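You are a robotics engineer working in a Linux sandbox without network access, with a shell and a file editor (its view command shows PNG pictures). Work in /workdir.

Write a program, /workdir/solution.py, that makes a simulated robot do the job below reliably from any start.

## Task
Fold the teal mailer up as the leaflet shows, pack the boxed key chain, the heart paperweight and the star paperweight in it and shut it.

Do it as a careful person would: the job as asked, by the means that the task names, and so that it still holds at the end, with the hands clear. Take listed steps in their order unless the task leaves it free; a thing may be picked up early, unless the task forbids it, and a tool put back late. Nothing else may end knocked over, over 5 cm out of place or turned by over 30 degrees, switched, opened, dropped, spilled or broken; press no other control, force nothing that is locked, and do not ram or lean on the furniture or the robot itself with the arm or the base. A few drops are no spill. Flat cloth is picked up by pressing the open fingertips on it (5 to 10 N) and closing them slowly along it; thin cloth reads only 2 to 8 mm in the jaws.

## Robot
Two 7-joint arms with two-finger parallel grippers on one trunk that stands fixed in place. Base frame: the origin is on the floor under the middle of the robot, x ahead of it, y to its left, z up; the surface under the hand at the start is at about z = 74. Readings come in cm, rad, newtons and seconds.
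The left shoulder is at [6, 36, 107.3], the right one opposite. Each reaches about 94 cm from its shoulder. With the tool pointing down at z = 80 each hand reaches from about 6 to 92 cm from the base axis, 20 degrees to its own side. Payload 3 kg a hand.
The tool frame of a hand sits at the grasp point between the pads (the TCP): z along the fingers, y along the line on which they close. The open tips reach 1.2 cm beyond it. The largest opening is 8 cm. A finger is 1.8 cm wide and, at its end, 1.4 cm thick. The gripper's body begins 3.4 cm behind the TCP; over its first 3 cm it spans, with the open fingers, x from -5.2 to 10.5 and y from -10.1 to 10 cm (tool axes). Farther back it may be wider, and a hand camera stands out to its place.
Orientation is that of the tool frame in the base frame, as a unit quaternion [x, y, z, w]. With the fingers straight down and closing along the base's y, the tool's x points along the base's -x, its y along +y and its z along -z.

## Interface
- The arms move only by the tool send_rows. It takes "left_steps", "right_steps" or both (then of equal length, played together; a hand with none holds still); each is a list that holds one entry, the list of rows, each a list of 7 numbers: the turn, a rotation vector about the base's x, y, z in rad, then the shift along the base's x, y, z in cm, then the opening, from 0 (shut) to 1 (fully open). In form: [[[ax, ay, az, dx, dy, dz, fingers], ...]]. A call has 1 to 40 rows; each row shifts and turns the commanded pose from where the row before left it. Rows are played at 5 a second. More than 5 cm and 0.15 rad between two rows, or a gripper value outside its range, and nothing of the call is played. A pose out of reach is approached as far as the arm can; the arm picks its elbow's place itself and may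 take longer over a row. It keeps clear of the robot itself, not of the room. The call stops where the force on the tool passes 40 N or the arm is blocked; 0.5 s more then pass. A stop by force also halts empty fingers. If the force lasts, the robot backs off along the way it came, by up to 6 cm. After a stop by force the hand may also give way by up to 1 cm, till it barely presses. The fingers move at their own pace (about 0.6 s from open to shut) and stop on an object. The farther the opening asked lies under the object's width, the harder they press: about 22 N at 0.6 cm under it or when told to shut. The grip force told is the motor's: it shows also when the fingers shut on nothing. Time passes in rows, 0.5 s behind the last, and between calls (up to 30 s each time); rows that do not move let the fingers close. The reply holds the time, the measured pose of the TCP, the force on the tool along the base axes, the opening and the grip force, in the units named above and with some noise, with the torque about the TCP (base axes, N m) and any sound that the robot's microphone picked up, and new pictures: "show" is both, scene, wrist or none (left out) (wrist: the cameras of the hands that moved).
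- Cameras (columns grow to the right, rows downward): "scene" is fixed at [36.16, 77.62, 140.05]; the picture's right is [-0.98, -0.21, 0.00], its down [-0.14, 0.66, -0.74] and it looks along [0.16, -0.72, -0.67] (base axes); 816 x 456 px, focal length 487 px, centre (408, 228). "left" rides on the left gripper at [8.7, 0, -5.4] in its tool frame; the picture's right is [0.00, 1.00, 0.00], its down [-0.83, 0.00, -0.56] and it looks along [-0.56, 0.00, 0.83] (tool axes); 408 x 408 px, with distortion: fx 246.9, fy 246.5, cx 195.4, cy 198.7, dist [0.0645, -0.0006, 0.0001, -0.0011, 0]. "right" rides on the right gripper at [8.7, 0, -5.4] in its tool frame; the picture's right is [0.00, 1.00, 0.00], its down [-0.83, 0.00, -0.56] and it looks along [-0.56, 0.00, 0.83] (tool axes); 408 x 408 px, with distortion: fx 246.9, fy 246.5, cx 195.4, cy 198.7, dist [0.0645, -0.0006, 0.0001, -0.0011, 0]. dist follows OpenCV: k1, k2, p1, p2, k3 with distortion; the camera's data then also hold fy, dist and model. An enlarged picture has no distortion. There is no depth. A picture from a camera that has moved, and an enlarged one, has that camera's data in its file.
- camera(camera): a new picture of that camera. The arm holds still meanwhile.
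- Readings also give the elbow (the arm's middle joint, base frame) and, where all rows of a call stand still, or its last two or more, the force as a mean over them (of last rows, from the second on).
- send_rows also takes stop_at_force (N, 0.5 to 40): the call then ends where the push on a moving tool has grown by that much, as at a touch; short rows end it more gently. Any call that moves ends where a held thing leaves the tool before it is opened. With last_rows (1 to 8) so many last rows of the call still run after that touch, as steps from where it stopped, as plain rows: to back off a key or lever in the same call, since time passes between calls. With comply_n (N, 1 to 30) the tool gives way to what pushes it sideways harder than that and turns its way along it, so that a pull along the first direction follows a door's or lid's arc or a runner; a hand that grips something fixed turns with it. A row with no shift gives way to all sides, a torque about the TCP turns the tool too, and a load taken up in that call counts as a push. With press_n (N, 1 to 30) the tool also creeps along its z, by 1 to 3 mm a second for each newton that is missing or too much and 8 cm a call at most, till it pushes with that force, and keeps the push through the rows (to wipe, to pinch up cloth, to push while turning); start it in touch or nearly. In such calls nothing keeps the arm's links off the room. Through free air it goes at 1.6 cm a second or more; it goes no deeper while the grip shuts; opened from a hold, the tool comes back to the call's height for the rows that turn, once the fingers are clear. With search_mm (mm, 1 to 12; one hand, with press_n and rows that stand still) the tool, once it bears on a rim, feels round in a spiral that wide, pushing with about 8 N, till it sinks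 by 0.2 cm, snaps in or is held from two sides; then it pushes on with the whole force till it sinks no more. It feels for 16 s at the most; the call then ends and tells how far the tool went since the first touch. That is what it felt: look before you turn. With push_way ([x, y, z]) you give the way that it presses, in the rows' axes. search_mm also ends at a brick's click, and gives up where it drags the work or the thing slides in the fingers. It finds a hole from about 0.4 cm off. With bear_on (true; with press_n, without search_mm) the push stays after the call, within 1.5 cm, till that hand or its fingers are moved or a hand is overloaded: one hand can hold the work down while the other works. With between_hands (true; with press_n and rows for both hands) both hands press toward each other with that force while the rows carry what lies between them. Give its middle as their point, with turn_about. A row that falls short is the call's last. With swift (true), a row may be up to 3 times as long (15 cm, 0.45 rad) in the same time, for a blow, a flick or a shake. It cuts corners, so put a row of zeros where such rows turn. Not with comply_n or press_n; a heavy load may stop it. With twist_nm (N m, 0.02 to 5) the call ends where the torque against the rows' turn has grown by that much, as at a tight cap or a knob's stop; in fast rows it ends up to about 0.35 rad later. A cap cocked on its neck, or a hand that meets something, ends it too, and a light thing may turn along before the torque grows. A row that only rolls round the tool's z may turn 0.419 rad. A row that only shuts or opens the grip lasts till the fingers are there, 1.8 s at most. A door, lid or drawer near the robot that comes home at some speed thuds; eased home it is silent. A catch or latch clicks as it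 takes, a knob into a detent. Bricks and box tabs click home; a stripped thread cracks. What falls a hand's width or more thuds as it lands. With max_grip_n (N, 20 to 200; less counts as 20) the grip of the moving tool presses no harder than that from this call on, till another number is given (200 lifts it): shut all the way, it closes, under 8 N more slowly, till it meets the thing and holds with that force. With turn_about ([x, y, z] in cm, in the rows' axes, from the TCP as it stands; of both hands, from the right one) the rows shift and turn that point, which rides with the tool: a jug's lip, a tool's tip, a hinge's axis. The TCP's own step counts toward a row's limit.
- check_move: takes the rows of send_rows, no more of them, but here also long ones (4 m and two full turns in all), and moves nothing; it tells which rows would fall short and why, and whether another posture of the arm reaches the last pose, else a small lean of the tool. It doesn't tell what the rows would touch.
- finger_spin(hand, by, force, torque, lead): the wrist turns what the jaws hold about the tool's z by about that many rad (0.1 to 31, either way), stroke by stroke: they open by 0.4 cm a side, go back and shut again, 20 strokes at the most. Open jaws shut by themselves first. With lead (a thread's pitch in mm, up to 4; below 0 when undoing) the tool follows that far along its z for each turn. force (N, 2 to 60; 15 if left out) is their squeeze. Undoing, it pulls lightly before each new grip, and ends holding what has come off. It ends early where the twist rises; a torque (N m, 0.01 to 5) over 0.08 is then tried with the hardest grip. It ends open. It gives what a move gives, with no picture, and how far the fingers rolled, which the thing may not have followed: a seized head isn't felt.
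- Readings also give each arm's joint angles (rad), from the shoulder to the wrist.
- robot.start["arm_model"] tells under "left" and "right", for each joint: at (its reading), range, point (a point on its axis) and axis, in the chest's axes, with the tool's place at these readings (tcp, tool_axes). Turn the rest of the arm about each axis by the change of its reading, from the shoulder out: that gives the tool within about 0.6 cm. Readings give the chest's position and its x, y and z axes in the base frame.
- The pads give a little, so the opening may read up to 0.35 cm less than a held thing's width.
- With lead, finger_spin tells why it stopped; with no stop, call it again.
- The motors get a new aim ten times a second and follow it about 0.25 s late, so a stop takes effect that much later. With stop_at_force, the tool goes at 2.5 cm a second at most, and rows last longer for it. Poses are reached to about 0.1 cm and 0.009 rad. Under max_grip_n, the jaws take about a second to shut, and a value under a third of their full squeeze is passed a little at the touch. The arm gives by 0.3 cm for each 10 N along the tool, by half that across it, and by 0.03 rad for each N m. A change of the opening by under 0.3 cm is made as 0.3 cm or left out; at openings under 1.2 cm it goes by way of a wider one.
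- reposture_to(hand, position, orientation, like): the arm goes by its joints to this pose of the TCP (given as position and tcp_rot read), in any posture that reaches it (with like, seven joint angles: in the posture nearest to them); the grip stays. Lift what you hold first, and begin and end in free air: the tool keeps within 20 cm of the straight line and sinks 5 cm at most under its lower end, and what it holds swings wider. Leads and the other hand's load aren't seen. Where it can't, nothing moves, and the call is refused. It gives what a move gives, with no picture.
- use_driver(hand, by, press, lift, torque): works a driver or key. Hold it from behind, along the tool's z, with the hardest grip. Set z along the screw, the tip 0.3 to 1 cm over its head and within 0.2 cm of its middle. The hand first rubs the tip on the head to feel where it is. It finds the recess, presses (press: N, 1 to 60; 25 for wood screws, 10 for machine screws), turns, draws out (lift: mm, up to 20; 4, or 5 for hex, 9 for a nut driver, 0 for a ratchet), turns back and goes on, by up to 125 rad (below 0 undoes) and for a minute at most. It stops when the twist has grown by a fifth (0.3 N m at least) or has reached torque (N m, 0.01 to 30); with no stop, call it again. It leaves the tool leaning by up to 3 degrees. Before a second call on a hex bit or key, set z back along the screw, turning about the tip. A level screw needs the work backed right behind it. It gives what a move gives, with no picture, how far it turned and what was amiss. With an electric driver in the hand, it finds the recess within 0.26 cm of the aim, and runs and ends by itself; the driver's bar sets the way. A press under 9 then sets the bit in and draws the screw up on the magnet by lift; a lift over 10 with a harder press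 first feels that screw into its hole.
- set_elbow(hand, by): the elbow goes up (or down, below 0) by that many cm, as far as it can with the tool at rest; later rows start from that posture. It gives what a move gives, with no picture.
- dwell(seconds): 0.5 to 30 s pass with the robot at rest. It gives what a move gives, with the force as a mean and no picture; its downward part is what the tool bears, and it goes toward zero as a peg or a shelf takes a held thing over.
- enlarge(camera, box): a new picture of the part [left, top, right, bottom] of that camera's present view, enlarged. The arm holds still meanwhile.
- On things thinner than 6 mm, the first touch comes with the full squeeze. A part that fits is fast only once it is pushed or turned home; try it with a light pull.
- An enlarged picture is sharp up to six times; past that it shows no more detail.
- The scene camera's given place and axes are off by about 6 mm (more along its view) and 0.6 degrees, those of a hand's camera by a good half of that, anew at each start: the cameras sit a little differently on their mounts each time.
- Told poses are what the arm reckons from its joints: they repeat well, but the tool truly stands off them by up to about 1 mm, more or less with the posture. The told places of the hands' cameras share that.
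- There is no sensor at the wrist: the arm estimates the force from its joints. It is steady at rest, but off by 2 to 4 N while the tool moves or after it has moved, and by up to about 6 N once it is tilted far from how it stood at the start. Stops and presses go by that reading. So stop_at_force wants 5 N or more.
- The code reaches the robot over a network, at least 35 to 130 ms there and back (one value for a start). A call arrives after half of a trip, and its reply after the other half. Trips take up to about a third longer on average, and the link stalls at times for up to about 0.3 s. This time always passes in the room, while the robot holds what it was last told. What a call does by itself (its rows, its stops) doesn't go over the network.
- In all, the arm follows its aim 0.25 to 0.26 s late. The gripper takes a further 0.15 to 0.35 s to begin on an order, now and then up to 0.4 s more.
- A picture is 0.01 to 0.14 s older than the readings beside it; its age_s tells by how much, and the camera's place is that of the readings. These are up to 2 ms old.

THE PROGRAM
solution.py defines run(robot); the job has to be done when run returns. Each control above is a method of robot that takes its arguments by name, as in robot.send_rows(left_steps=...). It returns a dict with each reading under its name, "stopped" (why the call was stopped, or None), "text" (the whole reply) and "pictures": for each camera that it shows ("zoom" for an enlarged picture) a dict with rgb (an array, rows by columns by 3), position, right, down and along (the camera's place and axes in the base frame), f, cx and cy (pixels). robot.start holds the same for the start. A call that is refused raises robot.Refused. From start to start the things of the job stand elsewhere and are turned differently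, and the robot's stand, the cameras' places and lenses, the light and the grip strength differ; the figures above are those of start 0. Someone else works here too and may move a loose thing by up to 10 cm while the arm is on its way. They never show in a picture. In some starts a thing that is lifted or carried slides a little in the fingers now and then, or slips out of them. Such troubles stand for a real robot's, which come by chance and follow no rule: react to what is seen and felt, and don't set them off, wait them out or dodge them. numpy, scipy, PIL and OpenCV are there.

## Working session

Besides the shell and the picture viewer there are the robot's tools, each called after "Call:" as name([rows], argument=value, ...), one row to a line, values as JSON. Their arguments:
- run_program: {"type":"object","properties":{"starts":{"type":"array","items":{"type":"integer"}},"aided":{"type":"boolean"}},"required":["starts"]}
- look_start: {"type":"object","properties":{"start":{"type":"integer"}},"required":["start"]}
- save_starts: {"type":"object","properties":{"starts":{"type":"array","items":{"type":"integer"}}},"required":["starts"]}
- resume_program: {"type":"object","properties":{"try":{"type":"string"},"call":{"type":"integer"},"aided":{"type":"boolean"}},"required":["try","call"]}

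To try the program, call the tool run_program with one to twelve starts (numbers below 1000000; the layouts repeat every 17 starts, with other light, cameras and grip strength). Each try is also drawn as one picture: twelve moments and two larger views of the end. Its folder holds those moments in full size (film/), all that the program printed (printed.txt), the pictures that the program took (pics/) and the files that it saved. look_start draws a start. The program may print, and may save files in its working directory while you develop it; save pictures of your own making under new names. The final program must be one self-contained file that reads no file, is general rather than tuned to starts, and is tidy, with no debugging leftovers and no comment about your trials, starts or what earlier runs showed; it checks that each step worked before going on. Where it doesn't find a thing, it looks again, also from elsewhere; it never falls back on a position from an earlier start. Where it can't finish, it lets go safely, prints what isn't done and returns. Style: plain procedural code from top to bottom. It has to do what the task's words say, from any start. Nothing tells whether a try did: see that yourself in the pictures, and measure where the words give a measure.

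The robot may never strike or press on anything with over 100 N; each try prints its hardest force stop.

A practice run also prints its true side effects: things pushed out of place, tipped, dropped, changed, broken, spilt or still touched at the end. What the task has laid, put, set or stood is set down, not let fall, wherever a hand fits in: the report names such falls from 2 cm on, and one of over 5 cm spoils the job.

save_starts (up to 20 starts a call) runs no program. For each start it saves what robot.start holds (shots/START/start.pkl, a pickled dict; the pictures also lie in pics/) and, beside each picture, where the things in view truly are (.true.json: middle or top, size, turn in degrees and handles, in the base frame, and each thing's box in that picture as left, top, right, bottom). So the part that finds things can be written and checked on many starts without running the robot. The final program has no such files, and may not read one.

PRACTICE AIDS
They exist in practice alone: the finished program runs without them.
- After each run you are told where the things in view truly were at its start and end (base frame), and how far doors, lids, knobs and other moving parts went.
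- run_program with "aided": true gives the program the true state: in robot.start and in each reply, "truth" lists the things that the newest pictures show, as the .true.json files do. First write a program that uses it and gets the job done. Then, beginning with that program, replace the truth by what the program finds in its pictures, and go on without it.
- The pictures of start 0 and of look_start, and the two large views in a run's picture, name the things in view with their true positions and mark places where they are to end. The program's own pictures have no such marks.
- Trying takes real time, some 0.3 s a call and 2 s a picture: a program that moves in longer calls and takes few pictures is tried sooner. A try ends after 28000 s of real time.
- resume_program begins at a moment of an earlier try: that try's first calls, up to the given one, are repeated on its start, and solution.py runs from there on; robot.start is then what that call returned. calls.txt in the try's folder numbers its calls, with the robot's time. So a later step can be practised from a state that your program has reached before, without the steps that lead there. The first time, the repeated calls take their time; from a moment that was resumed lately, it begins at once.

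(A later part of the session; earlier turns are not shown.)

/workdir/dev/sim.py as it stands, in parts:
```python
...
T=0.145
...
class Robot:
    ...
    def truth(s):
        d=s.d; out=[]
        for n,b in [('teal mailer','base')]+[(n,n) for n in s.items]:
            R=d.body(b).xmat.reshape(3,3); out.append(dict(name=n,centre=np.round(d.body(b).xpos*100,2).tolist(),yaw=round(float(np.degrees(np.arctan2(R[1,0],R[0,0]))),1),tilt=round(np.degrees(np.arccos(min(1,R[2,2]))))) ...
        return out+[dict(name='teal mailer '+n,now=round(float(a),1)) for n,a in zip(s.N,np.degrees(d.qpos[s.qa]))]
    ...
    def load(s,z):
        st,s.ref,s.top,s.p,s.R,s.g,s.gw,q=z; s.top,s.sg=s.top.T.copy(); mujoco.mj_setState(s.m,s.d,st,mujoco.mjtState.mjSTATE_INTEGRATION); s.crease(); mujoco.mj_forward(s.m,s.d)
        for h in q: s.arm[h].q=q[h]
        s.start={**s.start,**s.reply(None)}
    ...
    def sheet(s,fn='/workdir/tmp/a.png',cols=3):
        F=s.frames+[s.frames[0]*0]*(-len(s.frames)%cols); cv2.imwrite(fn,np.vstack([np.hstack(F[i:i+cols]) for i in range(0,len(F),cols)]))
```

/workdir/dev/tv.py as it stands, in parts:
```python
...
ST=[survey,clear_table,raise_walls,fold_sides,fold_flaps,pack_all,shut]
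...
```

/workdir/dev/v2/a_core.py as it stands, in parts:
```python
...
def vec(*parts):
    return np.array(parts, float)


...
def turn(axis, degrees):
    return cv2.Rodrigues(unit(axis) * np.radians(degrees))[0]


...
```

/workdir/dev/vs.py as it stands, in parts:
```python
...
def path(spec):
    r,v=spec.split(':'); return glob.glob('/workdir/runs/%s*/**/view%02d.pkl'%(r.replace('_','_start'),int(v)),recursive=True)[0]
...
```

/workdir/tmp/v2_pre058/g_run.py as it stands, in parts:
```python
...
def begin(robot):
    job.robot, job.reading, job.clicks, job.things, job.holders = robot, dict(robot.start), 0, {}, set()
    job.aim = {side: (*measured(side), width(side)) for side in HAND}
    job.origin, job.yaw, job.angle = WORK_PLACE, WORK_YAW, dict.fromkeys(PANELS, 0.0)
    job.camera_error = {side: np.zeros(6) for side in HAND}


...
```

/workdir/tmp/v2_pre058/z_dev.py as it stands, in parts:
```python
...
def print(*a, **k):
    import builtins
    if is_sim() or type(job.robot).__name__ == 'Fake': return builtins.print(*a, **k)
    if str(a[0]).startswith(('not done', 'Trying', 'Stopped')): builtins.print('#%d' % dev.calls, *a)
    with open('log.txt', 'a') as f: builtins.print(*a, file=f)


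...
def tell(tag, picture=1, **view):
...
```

```bash
cd /workdir/dev; sed -n '28,32p;66,108p;126,152p;196,221p' sim.py | cut -c1-330; grep -n "def layout" -A14 *.py | cut -c1-260 | head -30
```

```text
HAND={'palm':box(-2.0,2.0,-10.1,10.1,-3.5,-3.4)+box(-2.6,2.6,-10.2,10.2,-5,-4.5)+box(-3.15,3.15,-10.2,10.2,-8.5,-6.5)+box(-3.15,3.15,-8,8,-10,-9.9),
      'cam':box(6.8,10.3,-2.3,2.3,-8.5,-5.4)+box(7.2,8.2,-2.3,2.3,-4.4,-4.3),'bump':box(-5.3,-2,-1.6,1.6,-8,-4.7),'bracket':box(2,8,-1.5,1.5,-9.5,-6.5),'wrist':cyl(4.6,-27,-10)}
ITEMS={'boxed key chain':(5.2,8,.03),'heart paperweight':(4.6,4.4,.06),'star paperweight':(4.8,4.5,.05)}
HH=[(0.1,-2.45),(1.2,-1.55),(2,-0.45),(2.3,0.65),(2,1.55),(1.3,1.95),(0.6,1.85),(0.1,1.3)]
OUTLINE={'heart paperweight':HH+[(-x,y) for x,y in HH[::-1]],'star paperweight':[(r*np.sin(k*np.pi/5),r*np.cos(k*np.pi/5)) for k,r in enumerate([2.5,1.3]*5)]}
class Robot:
    class Refused(Exception): pass
    def __init__(s,start=16,pose=None,mu=.55,grip=float(os.environ.get('GRIP',32)),items=True,stiff=float(os.environ.get('STIFF',1)),spots=None):
        st=pickle.load(open(f'/workdir/shots/{start%17}/start.pkl','rb')); L=layout(start%17); s.L=L
        s.arm={h:Arm(st['arm_model'][h],np.array(st['chest position'])) for h in ('left','right')}
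        c=pose or (*L['teal mailer']['centre'][:2],L['teal mailer']['yaw']); s.meshes=[]; s.V={}
        def geom(name,V,cls,extra=''):
            V=np.array(V,float); s.V[name]=V; lo,hi=V.min(0),V.max(0)
            if 'star' in name: return f'<geom name="{name}" class="{cls}" type="cylinder" size=".0213 .008" {extra}/>'
            if 'paper' in name: return f'<geom name="{name}" class="{cls}" type="box" size=".02 .0222 .008" {extra}/>'
            if len(V)==8 and np.all(np.isclose(V,lo)|np.isclose(V,hi)):
                return f'<geom name="{name}" class="{cls}" type="box" pos="{f3((lo+hi)/200)}" size="{f3((hi-lo)/200)}" {extra}/>'
            s.meshes.append(f'<mesh name="{name}" vertex="{f3(V.ravel()/100)}"/>'); return f'<geom name="{name}" class="{cls}" type="mesh" mesh="{name}" {extra}/>'
        f3=lambda v:' '.join('%.6g'%x for x in v); s.P=panels()
        def kids(n):
            return ''.join(f'<body name="{a}"><joint name="{a}" pos="{hp[0]/100} {hp[1]/100} 0" axis="{f3(ax)}" range="-172 172" solreflimit="0.004 1" solimplimit="0.99 0.999 0.001" armature="2e-5" damping="0.002" solreffriction="0.004 1" solimpfriction="0.99 0.999 0.001" frictionloss="0.01"/>'+''.join(geom(f'{a}#{i}',ext(q),'ca
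        X=f'<body name="base" pos="{c[0]/100} {c[1]/100} {.74+T/100}" euler="0 0 {c[2]}"><freejoint/>'+''.join(geom(f'base#{i}',ext(q),'card') for i,q in enumerate(BASE))+kids('base')+'</body>'
        eq=act=''; s.items=[n for n in ITEMS if n in L] if items else []
        for n in s.items:
            a,b,m=ITEMS[n]; t=L[n] if not spots else dict(centre=spots[s.items.index(n)][:2],yaw=spots[s.items.index(n)][2]); X+=f'<body name="{n}" pos="{t["centre"][0]/100} {t["centre"][1]/100} .748" euler="0 0 {t["yaw"]}"><freejoint/>'+geom(n+'#0',ext(OUTLINE[n],-.8,.8) if n in OUTLINE else box(-a/2,a/2,-b/2,b/2,-.8,.8),'item'
        for h in s.arm:
            ps=f'pos="{f3(np.array(st[h+"_position"])/100)}" quat="0 0 1 0"'
            X+=f'<body name="{h} aim" mocap="true" {ps}/><body name="{h}" gravcomp="1" {ps}><freejoint/><inertial pos="0 0 0" mass="2" diaginertia=".022 .022 .022"/>'+''.join(geom(f'{h} {k}#0',v,'hand') for k,v in HAND.items())
            for t,k in ((1,'a'),(-1,'b')):
                X+=f'<body name="{h} {k}" gravcomp="1"><inertial pos="0 0 0" mass=".05" diaginertia="1e-5 1e-5 1e-5"/><joint name="{h} {k}" type="slide" axis="0 {t} 0" range="0 .04" armature=".3"/>'+geom(f'{h} tip#{k}',box(-.9,.9,0,1.4*t,-.7,1.2),'hand')+geom(f'{h} shank#{k}',box(-.9,.9,.15*t,1.4*t,-.7,-.69)+box(-1.05,1.05,.15*t
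                act+=f'<position name="{h} {k}" joint="{h} {k}" kp="4800" kv="60" forcerange="-{grip} {grip}"/>'
            X+='</body>'; eq+=f'<weld body1="{h} aim" body2="{h}" solref="-750 -36" solimp="0.5 0.5 0.01"/><joint joint1="{h} a" joint2="{h} b" solref="0.004 1" solimp="0.99 0.999 0.001"/>'
        xml=f'''<mujoco><option timestep="0.002" integrator="implicitfast" cone="elliptic" impratio="20" iterations="30"><flag multiccd="enable"/></option><default><geom friction="{mu} .005 .0001" solref="0.005 1" solimp="0.99 0.999 0.0003"/>
        <default class="card"><geom density="150" contype="1" conaffinity="3"/></default><default class="item"><geom contype="1" conaffinity="3"/></default><default class="hand"><geom friction="{os.environ.get('PAD',mu)} .005 .0001" contype="2" conaffinity="1" density="0"/></default></default>
        <asset>{''.join(s.meshes)}</asset><worldbody><geom name="table#0" type="plane" size="2 2 .1" pos="0 0 .74" contype="1" conaffinity="3" friction=".48 .005 .0001"/>{X}</worldbody><equality>{eq}</equality><actuator>{act}</actuator></mujoco>'''
        m=s.m=mujoco.MjModel.from_xml_string(xml); d=s.d=mujoco.MjData(m)
        s.N=[p[0] for p in s.P]; s.j=np.array([m.joint(n).id for n in s.N]); s.qa=m.jnt_qposadr[s.j]; s.da=m.jnt_dofadr[s.j]
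        s.ks=np.array([p[4] for p in s.P])*1.15e-4*stiff; s.ref=np.zeros(16); s.top=np.zeros(16); s.sg=np.zeros(16)
        s.gn=[m.geom(i).name for i in range(m.ngeom)]; s.ishand=np.array([n.startswith(('left ','right ')) and n.split()[1].split('#')[0] in (*HAND,'tip','shank') for n in s.gn])
        s.p={h:np.array(st[h+'_position']) for h in s.arm}; s.R={h:Rot.from_quat([0,1,0,0]) for h in s.arm}; s.g={h:8. for h in s.arm}; s.gw=dict(s.g); s.gq={h:[] for h in s.arm}
        for h in s.arm:
            for k in 'ab': d.joint(f'{h} {k}').qpos=.04; d.actuator(f'{h} {k}').ctrl=.04
        s.mid={h:m.body(h+' aim').mocapid[0] for h in s.arm}; s.bid={h:m.body(h).id for h in s.arm}
        s.ai={h:[m.actuator(f'{h} {k}').id for k in 'ab'] for h in s.arm}
        a=np.radians(c[2]); s.leaf=dict(centre=[c[0]-9*np.sin(a)+36.5,c[1]+9*np.cos(a)],yaw=90,size=[50,19,26.5])
        s.seed=start; s.hits={}; s.notes={}; s.calls=0; s.frames=[]; s.pull=0.02
        for _ in range(10): s.tick()
        s.start={**st,**s.reply(None)}; s.start['pictures']={}
    def watch(s):
        d=s.d; f=np.zeros(6)
        for i in range(d.ncon):
            a,b=d.contact.geom[i]
            if s.ishand[a] or s.ishand[b]:
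                if s.ishand[b]: a,b=b,a
                mujoco.mj_contactForce(s.m,d,i,f)
                if f[0]>.02: k=(s.gn[a].split('#')[0],s.gn[b].split('#')[0]); s.hits[k]=max(s.hits.get(k,0),f[0])
        B={h:a.balls(a.q) for h,a in s.arm.items()}; l,r=B['left'],B['right']
        s.low('arms',(np.linalg.norm(l[:,None,:3]-r[None,:,:3],axis=2)-l[:,None,3]-r[None,:,3]).min())
        for h,b in B.items():
            s.low(h[0]+' table',(b[:-11,2]-b[:-11,3]).min()-74); a=s.arm[h]; mg=np.minimum(a.q-a.rng[:,0],a.rng[:,1]-a.q); s.low(h[0]+' q%d'%(mg.argmin()+1),mg.min()*10)
            if s.leaf:
                t=s.leaf; u=Rot.from_euler('z',-t['yaw'],degrees=True).apply(b[:,:3]-[*t['centre'][:2],74]); w,dp,H=max(t['size'][:2])/2,min(t['size'][:2])/2,t['size'][2]
                if t['size'][0]<t['size'][1]: u=u[:,[1,0,2]]
                y=np.abs(u[:,1]); n=np.array([H,dp])/np.hypot(H,dp); gap=np.maximum((y-dp)*n[0]+u[:,2]*n[1],u[:,2]-H)
                s.low(h[0]+' leaflet',(np.hypot(np.maximum(np.abs(u[:,0])-w,0),np.maximum(gap,0))-b[:,3]).min())
    def contacts(s,least=.3):
        d=s.d; f=np.zeros(6); out={}; R=d.body('base').xmat.reshape(3,3)
        for i in range(d.ncon):
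            a,b=d.contact.geom[i]; mujoco.mj_contactForce(s.m,d,i,f)
            if f[0]>least and 'table' not in s.gn[a]: out.setdefault(s.gn[a]+' | '+s.gn[b],[]).append('%.1f@%s'%(f[0],np.round(R.T@(d.contact.pos[i]-d.body('base').xpos)*100,2).tolist()))
        return '\n'.join('   '+k+' '+' '.join(v[:3]) for k,v in out.items())
    def low(s,k,v): s.notes[k]=min(s.notes.get(k,99),v)
    def report(s):
        t=' '.join(f'{a[0].upper()}.{a.split()[1]}>{b.replace("left ","l ").replace("right ","r ")}:{f:.0f}' for (a,b),f in s.hits.items() if 'tip' not in a or 'table' in b)
        t+=' '+' '.join(f'[{k} {v:.1f}]' for k,v in s.notes.items() if v<(1.5 if ' q' in k else 3)); s.hits={}; s.notes={}; return t.strip()
    def camera(s,camera):
        s.wait(.1); r=s.reply(None)
        if camera=='scene': return r
        d=s.d; b=s.bid[camera]; R=d.xmat[b].reshape(3,3); e0=d.xpos[b]*100+R@[8.7,0,-5.4]; C0=np.array([[0,1,0],[-.8265,0,-.5629],[-.5629,0,.8265]])@R.T
        er=np.random.default_rng(s.seed*2+(camera=='left')).normal(size=6); e=e0+R@er[:3]*.3; C=Rot.from_rotvec(er[3:]*.005).as_matrix()@C0
        im=np.full((408,408,3),(205,180,135),np.uint8); zb=np.zeros((408,408)); f=247.; parts=[]
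        if not hasattr(s,'hull'): s.hull={n:ConvexHull(V).simplices for n,V in s.V.items()}
        for n,V in s.V.items():
            if n.startswith((camera+' cam',camera+' bracket')): continue
            b=s.m.geom(n).bodyid[0]; col=(25,25,25) if 'tip' in n else (200,200,205) if s.ishand[s.m.geom(n).id] else (235,235,230) if 'key' in n else (110,80,90) if 'heart' in n else (70,80,120) if 'star' in n else (15,110,115)
            tri=V[s.hull[n]]
            if 'paper' in n:
                P=OUTLINE[n[:-2]]; tri=np.concatenate([(lambda W:W[ConvexHull(W).simplices])(np.array(ext([(0,0),P[i-1],P[i]],-.8,.8))) for i in range(len(P))])
            parts.append(((tri@d.xmat[b].reshape(3,3).T+d.xpos[b]*100-e)@C.T,np.array(col)))
        for tri,col in parts:
            for Q in tri:
                if Q[:,2].min()<1: continue
                U=Q[:,:2]/Q[:,2:]*f+[195.4,198.7]; lo=np.maximum(U.min(0).astype(int),0); hi=np.minimum(U.max(0).astype(int)+2,408)
                if (hi<=lo).any(): continue
                N=np.cross(Q[1]-Q[0],Q[2]-Q[0]); nn=np.linalg.norm(N); k=N@Q[0]
                if nn<1e-9 or abs(k)<1e-9: continue
                x,y=np.arange(lo[0],hi[0])[None],np.arange(lo[1],hi[1])[:,None]; E=[(U[i,0]-U[i-1,0])*(y-U[i,1])-(U[i,1]-U[i-1,1])*(x-U[i,0]) for i in range(3)]
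                iz=(N[0]*(x-195.4)/f+N[1]*(y-198.7)/f+N[2])/k; sl=np.s_[lo[1]:hi[1],lo[0]:hi[0]]
                ok=(((E[0]>=0)&(E[1]>=0)&(E[2]>=0))|((E[0]<=0)&(E[1]<=0)&(E[2]<=0)))&(iz>zb[sl]); zb[sl][ok]=iz[ok]; im[sl][ok]=col*(.6+.4*abs(N@C[:,2])/nn)
        r['pictures']={camera:dict(rgb=im,position=e0,right=C0[0],down=C0[1],along=C0[2],f=f,fy=f,cx=195.4,cy=198.7,dist=np.zeros(5))}; s.last=im
        return r
```

```bash
cd /workdir/dev; cat > rl.py <<'E'
"""rl.py SEED LAST: a random layout in the replica"""
import sys; sys.path.insert(0,'/workdir/dev')
from tv import *
def draw_layout(seed):
    g=np.random.default_rng(seed); mid=vec(g.uniform(48,65),g.uniform(0,28),0); yaw=g.uniform(-180,45) if seed%4 else g.uniform(-180,180)
    F=turn(Z,yaw); o=mid-F@(9.3*Y); spots=[]
    while len(spots)<3:
        p=vec(g.uniform(30,75),mid[1]-g.uniform(15,48),0); q=F.T@(p-o)
        if (abs(q[0])<25.2+4.5 and abs(q[1])<6.3+4.5) or (abs(q[0])<15.3+4.5 and -18<q[1]<36.5): continue
        if p[0]>mid[0]+16 or p[0]<mid[0]-25 or (p[1]<-33 and p[0]>58) or any(np.hypot(*(p[:2]-s[:2]))<8.7 for s in spots): continue
        spots.append(vec(p[0],p[1],g.uniform(-180,180)))
    return (o[0],o[1],yaw),spots
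seed,last=map(int,sys.argv[1:3]); pose,spots=draw_layout(seed)
print('LAYOUT',np.round(pose).tolist(),np.round(spots).tolist())
r=sim.Robot(start=seed,pose=pose,spots=spots); r.args=dict(start=seed,pose=pose,spots=spots); r.film=len(sys.argv)>3; r.view={}; begin(r)
try:
    for k in range(last+1): ST[k]()
    print('DONE',[np.round(t['centre'][:2]).tolist() for t in r.truth() if 'paperw' in t['name'] or 'key' in t['name']])
except Failed as e: print('FAILED',e); tell('failed')
if r.frames: r.sheet(cols=4)
E
(seq 200 239 | OMP_NUM_THREADS=1 xargs -P2 -I{} sh -c "GRIP=25 timeout 400 python rl.py {} 2 > ../tmp/r{}.txt 2>&1"); for s in $(seq 200 239); do echo "$s $(grep -E 'LAYOUT|DONE|FAILED|Trying|Error' ../tmp/r$s.txt | cut -c1-120 | tr '\n' ' ')"; done
```

```text
200     print('LAYOUT',np.round(pose).tolist(),np.round(spots).tolist()) AttributeError: 'types.SimpleNamespace' object has no attribute 'robot' 
201     print('LAYOUT',np.round(pose).tolist(),np.round(spots).tolist()) AttributeError: 'types.SimpleNamespace' object has no attribute 'robot' 
202     print('LAYOUT',np.round(pose).tolist(),np.round(spots).tolist()) AttributeError: 'types.SimpleNamespace' object has no attribute 'robot' 
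203     print('LAYOUT',np.round(pose).tolist(),np.round(spots).tolist()) AttributeError: 'types.SimpleNamespace' object has no attribute 'robot' 
204     print('LAYOUT',np.round(pose).tolist(),np.round(spots).tolist()) AttributeError: 'types.SimpleNamespace' object has no attribute 'robot' 
205     print('LAYOUT',np.round(pose).tolist(),np.round(spots).tolist()) AttributeError: 'types.SimpleNamespace' object has no attribute 'robot' 
206     print('LAYOUT',np.round(pose).tolist(),np.round(spots).tolist()) AttributeError: 'types.SimpleNamespace' object has no attribute 'robot' 
207     print('LAYOUT',np.round(pose).tolist(),np.round(spots).tolist()) AttributeError: 'types.SimpleNamespace' object has no attribute 'robot' 
208     print('LAYOUT',np.round(pose).tolist(),np.round(spots).tolist()) AttributeError: 'types.SimpleNamespace' object has no attribute 'robot' 
209     print('LAYOUT',np.round(pose).tolist(),np.round(spots).tolist()) AttributeError: 'types.SimpleNamespace' object has no attribute 'robot' 
210     print('LAYOUT',np.round(pose).tolist(),np.round(spots).tolist()) AttributeError: 'types.SimpleNamespace' object has no attribute 'robot' 
211     print('LAYOUT',np.round(pose).tolist(),np.round(spots).tolist()) AttributeError: 'types.SimpleNamespace' object has no attribute 'robot' 
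212     print('LAYOUT',np.round(pose).tolist(),np.round(spots).tolist()) AttributeError: 'types.SimpleNamespace' object has no attribute 'robot' 
213     print('LAYOUT',np.round(pose).tolist(),np.round(spots).tolist()) AttributeError: 'types.SimpleNamespace' object has no attribute 'robot' 
214     print('LAYOUT',np.round(pose).tolist(),np.round(spots).tolist()) AttributeError: 'types.SimpleNamespace' object has no attribute 'robot' 
215     print('LAYOUT',np.round(pose).tolist(),np.round(spots).tolist()) AttributeError: 'types.SimpleNamespace' object has no attribute 'robot' 
216     print('LAYOUT',np.round(pose).tolist(),np.round(spots).tolist()) AttributeError: 'types.SimpleNamespace' object has no attribute 'robot' 
217     print('LAYOUT',np.round(pose).tolist(),np.round(spots).tolist()) AttributeError: 'types.SimpleNamespace' object has no attribute 'robot' 
218     print('LAYOUT',np.round(pose).tolist(),np.round(spots).tolist()) AttributeError: 'types.SimpleNamespace' object has no attribute 'robot' 
219     print('LAYOUT',np.round(pose).tolist(),np.round(spots).tolist()) AttributeError: 'types.SimpleNamespace' object has no attribute 'robot' 
220     print('LAYOUT',np.round(pose).tolist(),np.round(spots).tolist()) AttributeError: 'types.SimpleNamespace' object has no attribute 'robot' 
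221     print('LAYOUT',np.round(pose).tolist(),np.round(spots).tolist()) AttributeError: 'types.SimpleNamespace' object has no attribute 'robot' 
222     print('LAYOUT',np.round(pose).tolist(),np.round(spots).tolist()) AttributeError: 'types.SimpleNamespace' object has no attribute 'robot' 
223     print('LAYOUT',np.round(pose).tolist(),np.round(spots).tolist()) AttributeError: 'types.SimpleNamespace' object has no attribute 'robot' 
224     print('LAYOUT',np.round(pose).tolist(),np.round(spots).tolist()) AttributeError: 'types.SimpleNamespace' object has no attribute 'robot' 
225     print('LAYOUT',np.round(pose).tolist(),np.round(spots).tolist()) AttributeError: 'types.SimpleNamespace' object has no attribute 'robot' 
226     print('LAYOUT',np.round(pose).tolist(),np.round(spots).tolist()) AttributeError: 'types.SimpleNamespace' object has no attribute 'robot' 
227     print('LAYOUT',np.round(pose).tolist(),np.round(spots).tolist()) AttributeError: 'types.SimpleNamespace' object has no attribute 'robot' 
228     print('LAYOUT',np.round(pose).tolist(),np.round(spots).tolist()) AttributeError: 'types.SimpleNamespace' object has no attribute 'robot' 
229     print('LAYOUT',np.round(pose).tolist(),np.round(spots).tolist()) AttributeError: 'types.SimpleNamespace' object has no attribute 'robot' 
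230     print('LAYOUT',np.round(pose).tolist(),np.round(spots).tolist()) AttributeError: 'types.SimpleNamespace' object has no attribute 'robot' 
231     print('LAYOUT',np.round(pose).tolist(),np.round(spots).tolist()) AttributeError: 'types.SimpleNamespace' object has no attribute 'robot' 
232     print('LAYOUT',np.round(pose).tolist(),np.round(spots).tolist()) AttributeError: 'types.SimpleNamespace' object has no attribute 'robot' 
233     print('LAYOUT',np.round(pose).tolist(),np.round(spots).tolist()) AttributeError: 'types.SimpleNamespace' object has no attribute 'robot' 
234     print('LAYOUT',np.round(pose).tolist(),np.round(spots).tolist()) AttributeError: 'types.SimpleNamespace' object has no attribute 'robot' 
235     print('LAYOUT',np.round(pose).tolist(),np.round(spots).tolist()) AttributeError: 'types.SimpleNamespace' object has no attribute 'robot' 
236     print('LAYOUT',np.round(pose).tolist(),np.round(spots).tolist()) AttributeError: 'types.SimpleNamespace' object has no attribute 'robot' 
237     print('LAYOUT',np.round(pose).tolist(),np.round(spots).tolist()) AttributeError: 'types.SimpleNamespace' object has no attribute 'robot' 
238     print('LAYOUT',np.round(pose).tolist(),np.round(spots).tolist()) AttributeError: 'types.SimpleNamespace' object has no attribute 'robot' 
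239     print('LAYOUT',np.round(pose).tolist(),np.round(spots).tolist()) AttributeError: 'types.SimpleNamespace' object has no attribute 'robot' 
```

```bash
cd /workdir/dev; sed -i "s/^print('LAYOUT'/sys.modules['builtins'].print('LAYOUT'/" rl.py
cat > rl.sh <<'E'
# rl.sh FROM TO LAST
seq $1 $2 | OMP_NUM_THREADS=1 xargs -P2 -I{} sh -c "GRIP=25 timeout 400 python /workdir/dev/rl.py {} $3 > /workdir/tmp/r{}.txt 2>&1"
for s in $(seq $1 $2); do grep -q DONE /workdir/tmp/r$s.txt && ! grep -q Trying /workdir/tmp/r$s.txt && echo -n "$s ok; " || { echo; echo "$s $(grep -E 'LAYOUT|DONE|FAILED|Trying|Error' /workdir/tmp/r$s.txt | cut -c1-120 | uniq | tr '\n' ' ')"; }; done
E
time sh rl.sh 200 215 2
```

```text
Still running in the background as job /tmp/bash_jobs.1000/cb1d87840050 (pid 11719).
```

```bash
cat /tmp/bash_jobs.1000/cb1d87840050/stdout /tmp/bash_jobs.1000/cb1d87840050/stderr; cd /workdir/tmp; for s in $(seq 200 215); do echo "$s: $(grep -c pushed r$s.txt) pushes; $(grep -oE '[LR]\.(palm|cam|bump|bracket|wrist|shank)>[a-z ]*:[0-9]+|\[[lr] (table|leaflet) [-0-9.]*\]|\[arms [-0-9.]*\]' r$s.txt | grep -v 'shank>front wall\|shank>l lid wing' | sort -u | tr '\n' ' ' | cut -c1-200)"; done
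```

```text
200 ok; 201 ok; 202 ok; 203 ok; 204 ok; 205 ok; 206 ok; 207 ok; 208 ok; 209 ok; 210 ok; 211 ok; 212 ok; 213 ok; 214 ok; 215 ok; 
real	12m15.671s
user	23m7.004s
sys	0m3.821s
200: 2 pushes; 
201: 0 pushes; 
202: 3 pushes; [arms 1.8] [arms 2.3] 
203: 2 pushes; 
204: 4 pushes; [l leaflet -1.5] [l leaflet -1.6] [l leaflet -1.7] [l leaflet -2.6] [l leaflet -2.7] [l leaflet 1.6] 
205: 3 pushes; 
206: 4 pushes; [l leaflet 0.9] [l leaflet 2.4] 
207: 3 pushes; R.palm>table:3 [arms 0.8] [arms 1.8] 
208: 0 pushes; 
209: 2 pushes; R.palm>table:16 
210: 0 pushes; 
211: 1 pushes; R.palm>table:3 
212: 2 pushes; 
213: 0 pushes; 
214: 2 pushes; 
215: 4 pushes; 
```

```bash
cd /workdir/tmp; for s in 204 206 207 209 211; do head -1 r$s.txt; grep -E 'palm>table|leaflet|arms' r$s.txt | cut -c1-170 | head -4; done; grep -n "shoulder\|chest" -r ../runs/058_start102/printed.txt | head -3; python - <<'E'
import pickle,numpy as np
for s in range(17):
    st=pickle.load(open(f'/workdir/shots/{s}/start.pkl','rb')); print(s,np.round(st['chest position'],1).tolist(),np.round(st['right_position']).tolist(),end='; ')
E
```

```text
LAYOUT [63.0, 16.0, 43.0] [[42.0, -24.0, 95.0], [35.0, 1.0, -107.0], [39.0, -10.0, -117.0]]
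#60  94 pushed: d -6.2,-7.6,0.1 -35/0 |  | L 0,0,0 w-0.29 R 0,0,0 w8.00 [l leaflet 1.6]
#103 173 prise: d 0.1,-0.2,0.1 -1/0 | lw10 | L 0,0,0 w7.27 R 0,0,0 w8.00 L.tip>table:4 [l q4 0.9] [l leaflet -2.7] [l q2 0.9] [l SHORT -7.3]
#111 187 prise: d 0.0,-0.2,0.1 -1/0 | lw20 | L 0,0,0 w7.27 R 0,0,0 w8.00 L.tip>table:5 [l SHORT -7.3] [l q4 0.9] [l leaflet -2.6] [l q2 0.9]
#115 194 hook: d 0.0,0.1,0.3 -0/1 | lw85 | L -0,0,-0 w0.28 R 0,0,0 w8.00 [l SHORT -7.1] [l q4 0.9] [l leaflet -1.5] [l q2 0.8]
LAYOUT [69.0, 4.0, 44.0] [[44.0, -34.0, -142.0], [68.0, -33.0, 46.0], [58.0, -31.0, 22.0]]
#94 154 prise: d 0.2,-0.1,0.1 -0/0 | lw10 | L 0,0,0 w7.27 R 0,0,0 w8.00 L.tip>table:4 [l leaflet 2.4] [l q2 1.5] [l SHORT -6.1]
#102 167 prise: d 0.2,-0.1,0.1 -0/0 | lw20 | L 0,0,0 w7.27 R 0,0,0 w8.00 L.tip>table:4 [l SHORT -6.0] [l leaflet 2.4] [l q2 1.5]
#127 221 76: d 0.0,-0.0,0.3 0/2 | B75 lid-4 lw-30 | L -2,2,0 w0.28 R -0,-1,12 w0.28 [l SHORT -22.8] [l q2 1.2] [l leaflet 0.9] [l q4 1.4]
LAYOUT [56.0, 5.0, 19.0] [[56.0, -28.0, -7.0], [68.0, -11.0, 59.0], [33.0, -16.0, -6.0]]
#82 136 pushed: d -5.8,-7.1,0.1 -33/0 |  | L 0,0,0 w-0.29 R 0,0,0 w8.00 [arms 1.8]
#92 153 prise: d 0.2,-0.1,0.1 -0/0 | lw10 | L 0,0,0 w7.27 R 0,0,0 w8.00 L.tip>table:4 [arms 0.8]
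#120 203 pinched: d 0.2,-0.2,0.6 0/3 | F47 lid-1 | L 1,-4,0 w0.28 R -1,3,0 w0.28 R.shank>front wall:2 R.palm>table:3
LAYOUT [49.0, 8.0, -26.0] [[30.0, -3.0, 87.0], [64.0, -22.0, -140.0], [46.0, -27.0, 160.0]]
#101 162 pinched: d 0.3,-0.2,0.6 0/3 | F47 lid-2 | L 1,-4,0 w0.28 R -1,3,0 w0.28 R.shank>front wall:7 R.palm>table:16
LAYOUT [49.0, 17.0, -133.0] [[59.0, -27.0, -124.0], [34.0, -12.0, 2.0], [42.0, -23.0, -120.0]]
#90 143 pinched: d 0.3,-0.2,0.6 0/3 | F47 lid-2 | L 1,-4,0 w0.28 R -1,3,0 w0.28 R.shank>front wall:4 R.palm>table:3
0 [0.0, -0.0, 107.3] [54.0, -22.0, 105.0]; 1 [-0.0, -0.0, 107.3] [64.0, -23.0, 102.0]; 2 [0.0, 0.0, 107.3] [47.0, -29.0, 106.0]; 3 [0.0, 0.0, 107.3] [56.0, -18.0, 100.0]; 4 [-0.0, -0.0, 107.3] [52.0, -16.0, 102.0]; 5 [0.0, -0.0, 107.3] [59.0, -28.0, 99.0]; 6 [0.0, -0.0, 107.3] [46.0, -39.0, 102.0]; 7 [-0.0, -0.0, 107.3] [53.0, -9.0, 98.0]; 8 [-0.0, -0.0, 107.3] [65.0, -17.0, 105.0]; 9 [0.0, -0.0, 107.3] [46.0, -23.0, 98.0]; 10 [0.0, 0.0, 107.3] [59.0, -19.0, 104.0]; 11 [-0.0, 0.0, 107.3] [53.0, -20.0, 107.0]; 12 [0.0, -0.0, 107.3] [55.0, -15.0, 99.0]; 13 [0.0, -0.0, 107.3] [54.0, -25.0, 107.0]; 14 [-0.0, -0.0, 107.3] [43.0, -28.0, 98.0]; 15 [0.0, -0.0, 107.3] [51.0, -13.0, 104.0]; 16 [0.0, 0.0, 107.3] [56.0, -23.0, 102.0]; 
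```

Call:
run_program(starts=[7001,12345,20202,31417,44444,58013,60606,77777,81234,90909,123456,654321])

```text
start 7001: the program ran to its end; ended at 604 s after 280 calls; force stops 0; side effects: none; picture: runs/060_start7001/film.png
truly, at the start (base frame, cm): teal mailer middle [38.9, 12.0, 74.1], turned -71.0 degrees; boxed key chain middle [35.0, -32.3, 74.8], turned -97.0 degrees; teal mailer inside top [39.3, 12.2, 74.3], turned -71.0 degrees; heart paperweight middle [55.3, -22.2, 74.8], turned -12.0 degrees; star paperweight middle [46.9, -18.8, 74.8], turned 95.0 degrees; teal mailer right lid wing middle [61.0, 7.5, 74.1], turned to 0.0 degrees (shut 90.0, open 0.0); mailer leaflet middle [86.0, 15.7, 87.3], turned -94.0 degrees; teal mailer lid middle [57.3, 18.3, 74.1], turned to -0.0 degrees (shut 90.0, open 0.0); teal mailer tuck flap middle [66.0, 21.3, 74.1], turned to -0.0 degrees (shut 90.0, open 0.0); teal mailer right back ear middle [52.0, 3.6, 74.1], turned to 0.0 degrees (shut 90.0, open 0.0); teal mailer back wall middle [48.2, 15.2, 74.1], turned to -0.0 degrees (shut 90.0, open 0.0); blue t-shirt middle [71.3, -56.1, 76.2], its own corners (two of the hem, then the upper outer ends) [[70.7, -53.0, 74.1], [68.8, -55.3, 74.2], [74.0, -61.1, 74.1], [62.6, -54.5, 74.6]], the middle of its top edge [79.3, -54.8, 75.2], 25% lying open; teal mailer left lid wing middle [53.6, 29.2, 74.1], turned to 0.0 degrees (shut 90.0, open 0.0); teal mailer right outer wall middle [43.3, -0.7, 74.1], turned to -0.0 degrees (shut 90.0, open 0.0); teal mailer right wall top middle [44.6, -4.5, 74.1], turned to 0.0 degrees (shut 90.0, open 0.0); teal mailer left back ear middle [44.1, 26.8, 74.1], turned to 0.0 degrees (shut 90.0, open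 0.0)
truly, at the end (base frame, cm): teal mailer middle [48.0, 10.3, 74.1], turned -90.0 degrees; boxed key chain middle [48.3, 14.3, 75.1], turned -90.0 degrees; teal mailer inside top [48.4, 10.3, 74.3], turned -90.0 degrees; heart paperweight middle [45.6, 7.0, 75.1], turned -5.0 degrees; star paperweight middle [50.1, 6.0, 75.1], turned 108.0 degrees; teal mailer left wall top middle [47.9, 19.9, 81.5], turned to 86.3 degrees (shut 90.0, open 0.0); teal mailer right wall top middle [48.0, 0.8, 81.5], turned to 86.0 degrees (shut 90.0, open 0.0); teal mailer right outer wall middle [48.0, 0.5, 77.8], turned to 89.6 degrees (shut 90.0, open 0.0); teal mailer left outer wall middle [47.9, 20.2, 77.8], turned to 89.6 degrees (shut 90.0, open 0.0); teal mailer left lid wing middle [48.0, 18.9, 78.7], turned to 93.7 degrees (shut 90.0, open 0.0); teal mailer right lid wing middle [48.0, 1.9, 78.7], turned to 94.8 degrees (shut 90.0, open 0.0); teal mailer right inner wall middle [48.0, 1.2, 77.9], turned to 93.4 degrees (shut 90.0, open 0.0); teal mailer lid middle [48.0, 10.3, 81.4], turned to 89.0 degrees (shut 90.0, open 0.0); teal mailer tuck flap middle [42.1, 10.3, 78.1], turned to 90.7 degrees (shut 90.0, open 0.0); teal mailer front wall middle [41.8, 10.3, 77.8], turned to 89.3 degrees (shut 90.0, open 0.0); teal mailer back wall middle [54.1, 10.4, 77.8], turned to 91.0 degrees (shut 90.0, open 0.0)
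truly, parts that move: teal mailer right lid wing turns from 90 (shut) to 0 (open) degrees: 0 at the start, 0 to 167.8 on the way, 94.8 at the end; teal mailer lid turns from 90 (shut) to 0 (open) degrees: -0 at the start, -97.2 to 89 on the way, 89 at the end; teal mailer tuck flap turns from 90 (shut) to 0 (open) degrees: -0 at the start, -0 to 115.1 on the way, 90.7 at the end; teal mailer right back ear turns from 90 (shut) to 0 (open) degrees: 0 at the start, -1.3 to 172 on the way, 89.6 at the end; teal mailer back wall turns from 90 (shut) to 0 (open) degrees: -0 at the start, -0.7 to 135.7 on the way, 91 at the end; teal mailer left lid wing turns from 90 (shut) to 0 (open) degrees: 0 at the start, -28.3 to 168.6 on the way, 93.7 at the end; teal mailer right outer wall turns from 90 (shut) to 0 (open) degrees: -0 at the start, -2.7 to 90.3 on the way, 89.6 at the end; teal mailer right wall top turns from 90 (shut) to 0 (open) degrees: 0 at the start, -0.7 to 98.2 on the way, 86 at the end
The mailer is folded, packed and shut.

start 12345: the program ran to its end; ended at 651 s after 305 calls; force stops 0; side effects: none; picture: runs/060_start12345/film.png
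truly, at the start (base frame, cm): teal mailer middle [58.3, 14.6, 74.1], turned -5.0 degrees; boxed key chain middle [39.7, -19.4, 74.8], turned -108.0 degrees; teal mailer inside top [58.3, 15.0, 74.3], turned -5.0 degrees; heart paperweight middle [44.6, -5.2, 74.8], turned -130.0 degrees; star paperweight middle [56.8, -10.5, 74.8], turned 30.0 degrees; teal mailer back wall middle [59.1, 24.4, 74.1], turned to -0.0 degrees (shut 90.0, open 0.0); teal mailer lid middle [60.0, 34.0, 74.1], turned to -0.0 degrees (shut 90.0, open 0.0); teal mailer left back ear middle [46.9, 25.3, 74.1], turned to 0.0 degrees (shut 90.0, open 0.0); teal mailer left lid wing middle [48.6, 34.9, 74.1], turned to 0.0 degrees (shut 90.0, open 0.0); teal mailer right back ear middle [71.3, 23.2, 74.1], turned to 0.0 degrees (shut 90.0, open 0.0); teal mailer left outer wall middle [44.9, 15.7, 74.1], turned to 0.0 degrees (shut 90.0, open 0.0); teal mailer right lid wing middle [71.4, 33.0, 74.1], turned to 0.0 degrees (shut 90.0, open 0.0); teal mailer tuck flap middle [60.8, 43.2, 74.1], turned to -0.0 degrees (shut 90.0, open 0.0); teal mailer left wall top middle [40.9, 16.1, 74.1], turned to 0.0 degrees (shut 90.0, open 0.0); teal mailer right outer wall middle [71.8, 13.4, 74.1], turned to 0.0 degrees (shut 90.0, open 0.0); teal mailer left inner wall middle [37.0, 16.4, 74.1], turned to 0.0 degrees (shut 90.0, open 0.0)
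truly, at the end (base frame, cm): teal mailer middle [47.9, 10.0, 74.1], turned -90.0 degrees; boxed key chain middle [48.0, 13.8, 75.1], turned -90.0 degrees; teal mailer inside top [48.3, 10.0, 74.3], turned -90.0 degrees; heart paperweight middle [45.5, 6.8, 75.1], turned 180.0 degrees; star paperweight middle [50.0, 5.7, 75.1], turned 37.0 degrees; teal mailer left wall top middle [47.8, 19.5, 81.5], turned to 86.8 degrees (shut 90.0, open 0.0); teal mailer right wall top middle [47.9, 0.5, 81.5], turned to 86.5 degrees (shut 90.0, open 0.0); teal mailer right outer wall middle [47.9, 0.1, 77.8], turned to 89.6 degrees (shut 90.0, open 0.0); teal mailer left outer wall middle [47.8, 19.8, 77.8], turned to 89.7 degrees (shut 90.0, open 0.0); teal mailer left lid wing middle [47.9, 18.6, 78.6], turned to 92.1 degrees (shut 90.0, open 0.0); teal mailer left inner wall middle [47.8, 19.1, 77.9], turned to 92.6 degrees (shut 90.0, open 0.0); teal mailer right inner wall middle [47.9, 0.8, 77.9], turned to 92.9 degrees (shut 90.0, open 0.0); teal mailer right lid wing middle [48.0, 1.5, 78.6], turned to 93.8 degrees (shut 90.0, open 0.0); teal mailer right back ear middle [51.2, 0.5, 77.6], turned to 89.6 degrees (shut 90.0, open 0.0); teal mailer lid middle [47.9, 10.0, 81.3], turned to 90.3 degrees (shut 90.0, open 0.0); teal mailer tuck flap middle [42.0, 10.0, 77.9], turned to 89.4 degrees (shut 90.0, open 0.0)
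truly, parts that move: teal mailer back wall turns from 90 (shut) to 0 (open) degrees: -0 at the start, -0.7 to 137.1 on the way, 91 at the end; teal mailer lid turns from 90 (shut) to 0 (open) degrees: -0 at the start, -97.8 to 90.3 on the way, 90.3 at the end; teal mailer left back ear turns from 90 (shut) to 0 (open) degrees: 0 at the start, -3.7 to 172 on the way, 90 at the end; teal mailer left lid wing turns from 90 (shut) to 0 (open) degrees: 0 at the start, -28.6 to 166.2 on the way, 92.1 at the end; teal mailer right back ear turns from 90 (shut) to 0 (open) degrees: 0 at the start, -1.1 to 172 on the way, 89.6 at the end; teal mailer left outer wall turns from 90 (shut) to 0 (open) degrees: 0 at the start, -0.2 to 90.3 on the way, 89.7 at the end; teal mailer right lid wing turns from 90 (shut) to 0 (open) degrees: 0 at the start, 0 to 167.6 on the way, 93.8 at the end; teal mailer tuck flap turns from 90 (shut) to 0 (open) degrees: -0 at the start, -0 to 118.6 on the way, 89.4 at the end
The mailer is folded, packed and shut.

start 20202: the program ran to its end; ended at 653 s after 303 calls; force stops 0; side effects: none; picture: runs/060_start20202/film.png
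truly, at the start (base frame, cm): teal mailer middle [57.3, -5.0, 74.1], turned 26.0 degrees; boxed key chain middle [41.7, -26.7, 74.8], turned 171.0 degrees; teal mailer inside top [57.1, -4.6, 74.3], turned 26.0 degrees; heart paperweight middle [37.4, -42.0, 74.8], turned -122.0 degrees; star paperweight middle [56.9, -31.2, 74.8], turned 171.0 degrees; teal mailer right back ear middle [63.9, 9.1, 74.1], turned to 0.0 degrees (shut 90.0, open 0.0); teal mailer right outer wall middle [69.3, 1.0, 74.1], turned to 0.0 degrees (shut 90.0, open 0.0); teal mailer right wall top middle [72.9, 2.8, 74.1], turned to 0.0 degrees (shut 90.0, open 0.0); teal mailer back wall middle [52.9, 3.8, 74.1], turned to -0.0 degrees (shut 90.0, open 0.0); teal mailer right inner wall middle [76.4, 4.5, 74.1], turned to 0.0 degrees (shut 90.0, open 0.0); teal mailer right lid wing middle [58.8, 17.5, 74.1], turned to 0.0 degrees (shut 90.0, open 0.0); teal mailer right front ear middle [72.5, -8.2, 74.1], turned to -0.0 degrees (shut 90.0, open 0.0); teal mailer lid middle [48.6, 12.4, 74.1], turned to -0.0 degrees (shut 90.0, open 0.0); teal mailer front wall middle [61.6, -13.8, 74.1], turned to 0.0 degrees (shut 90.0, open 0.0); teal mailer left back ear middle [42.0, -1.8, 74.1], turned to 0.0 degrees (shut 90.0, open 0.0); teal mailer left outer wall middle [45.2, -11.0, 74.1], turned to 0.0 degrees (shut 90.0, open 0.0)
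truly, at the end (base frame, cm): teal mailer middle [48.1, 10.1, 74.1], turned -90.0 degrees; boxed key chain middle [48.5, 13.5, 75.1], turned 91.0 degrees; teal mailer inside top [48.5, 10.1, 74.3], turned -90.0 degrees; heart paperweight middle [46.0, 6.6, 75.1], turned -176.0 degrees; star paperweight middle [50.6, 5.4, 75.1], turned 180.0 degrees; teal mailer left wall top middle [48.0, 19.6, 81.5], turned to 86.8 degrees (shut 90.0, open 0.0); teal mailer right wall top middle [48.2, 0.5, 81.5], turned to 85.5 degrees (shut 90.0, open 0.0); teal mailer right outer wall middle [48.2, 0.2, 77.8], turned to 89.6 degrees (shut 90.0, open 0.0); teal mailer left outer wall middle [48.0, 19.9, 77.8], turned to 89.6 degrees (shut 90.0, open 0.0); teal mailer left lid wing middle [48.1, 18.6, 78.7], turned to 94.0 degrees (shut 90.0, open 0.0); teal mailer right lid wing middle [48.2, 1.6, 78.7], turned to 95.1 degrees (shut 90.0, open 0.0); teal mailer right inner wall middle [48.2, 0.9, 77.9], turned to 93.9 degrees (shut 90.0, open 0.0); teal mailer lid middle [48.1, 10.1, 81.5], turned to 88.9 degrees (shut 90.0, open 0.0); teal mailer tuck flap middle [42.2, 10.0, 78.2], turned to 90.8 degrees (shut 90.0, open 0.0); teal mailer front wall middle [41.9, 10.0, 77.8], turned to 89.3 degrees (shut 90.0, open 0.0); teal mailer back wall middle [54.2, 10.1, 77.8], turned to 91.0 degrees (shut 90.0, open 0.0)
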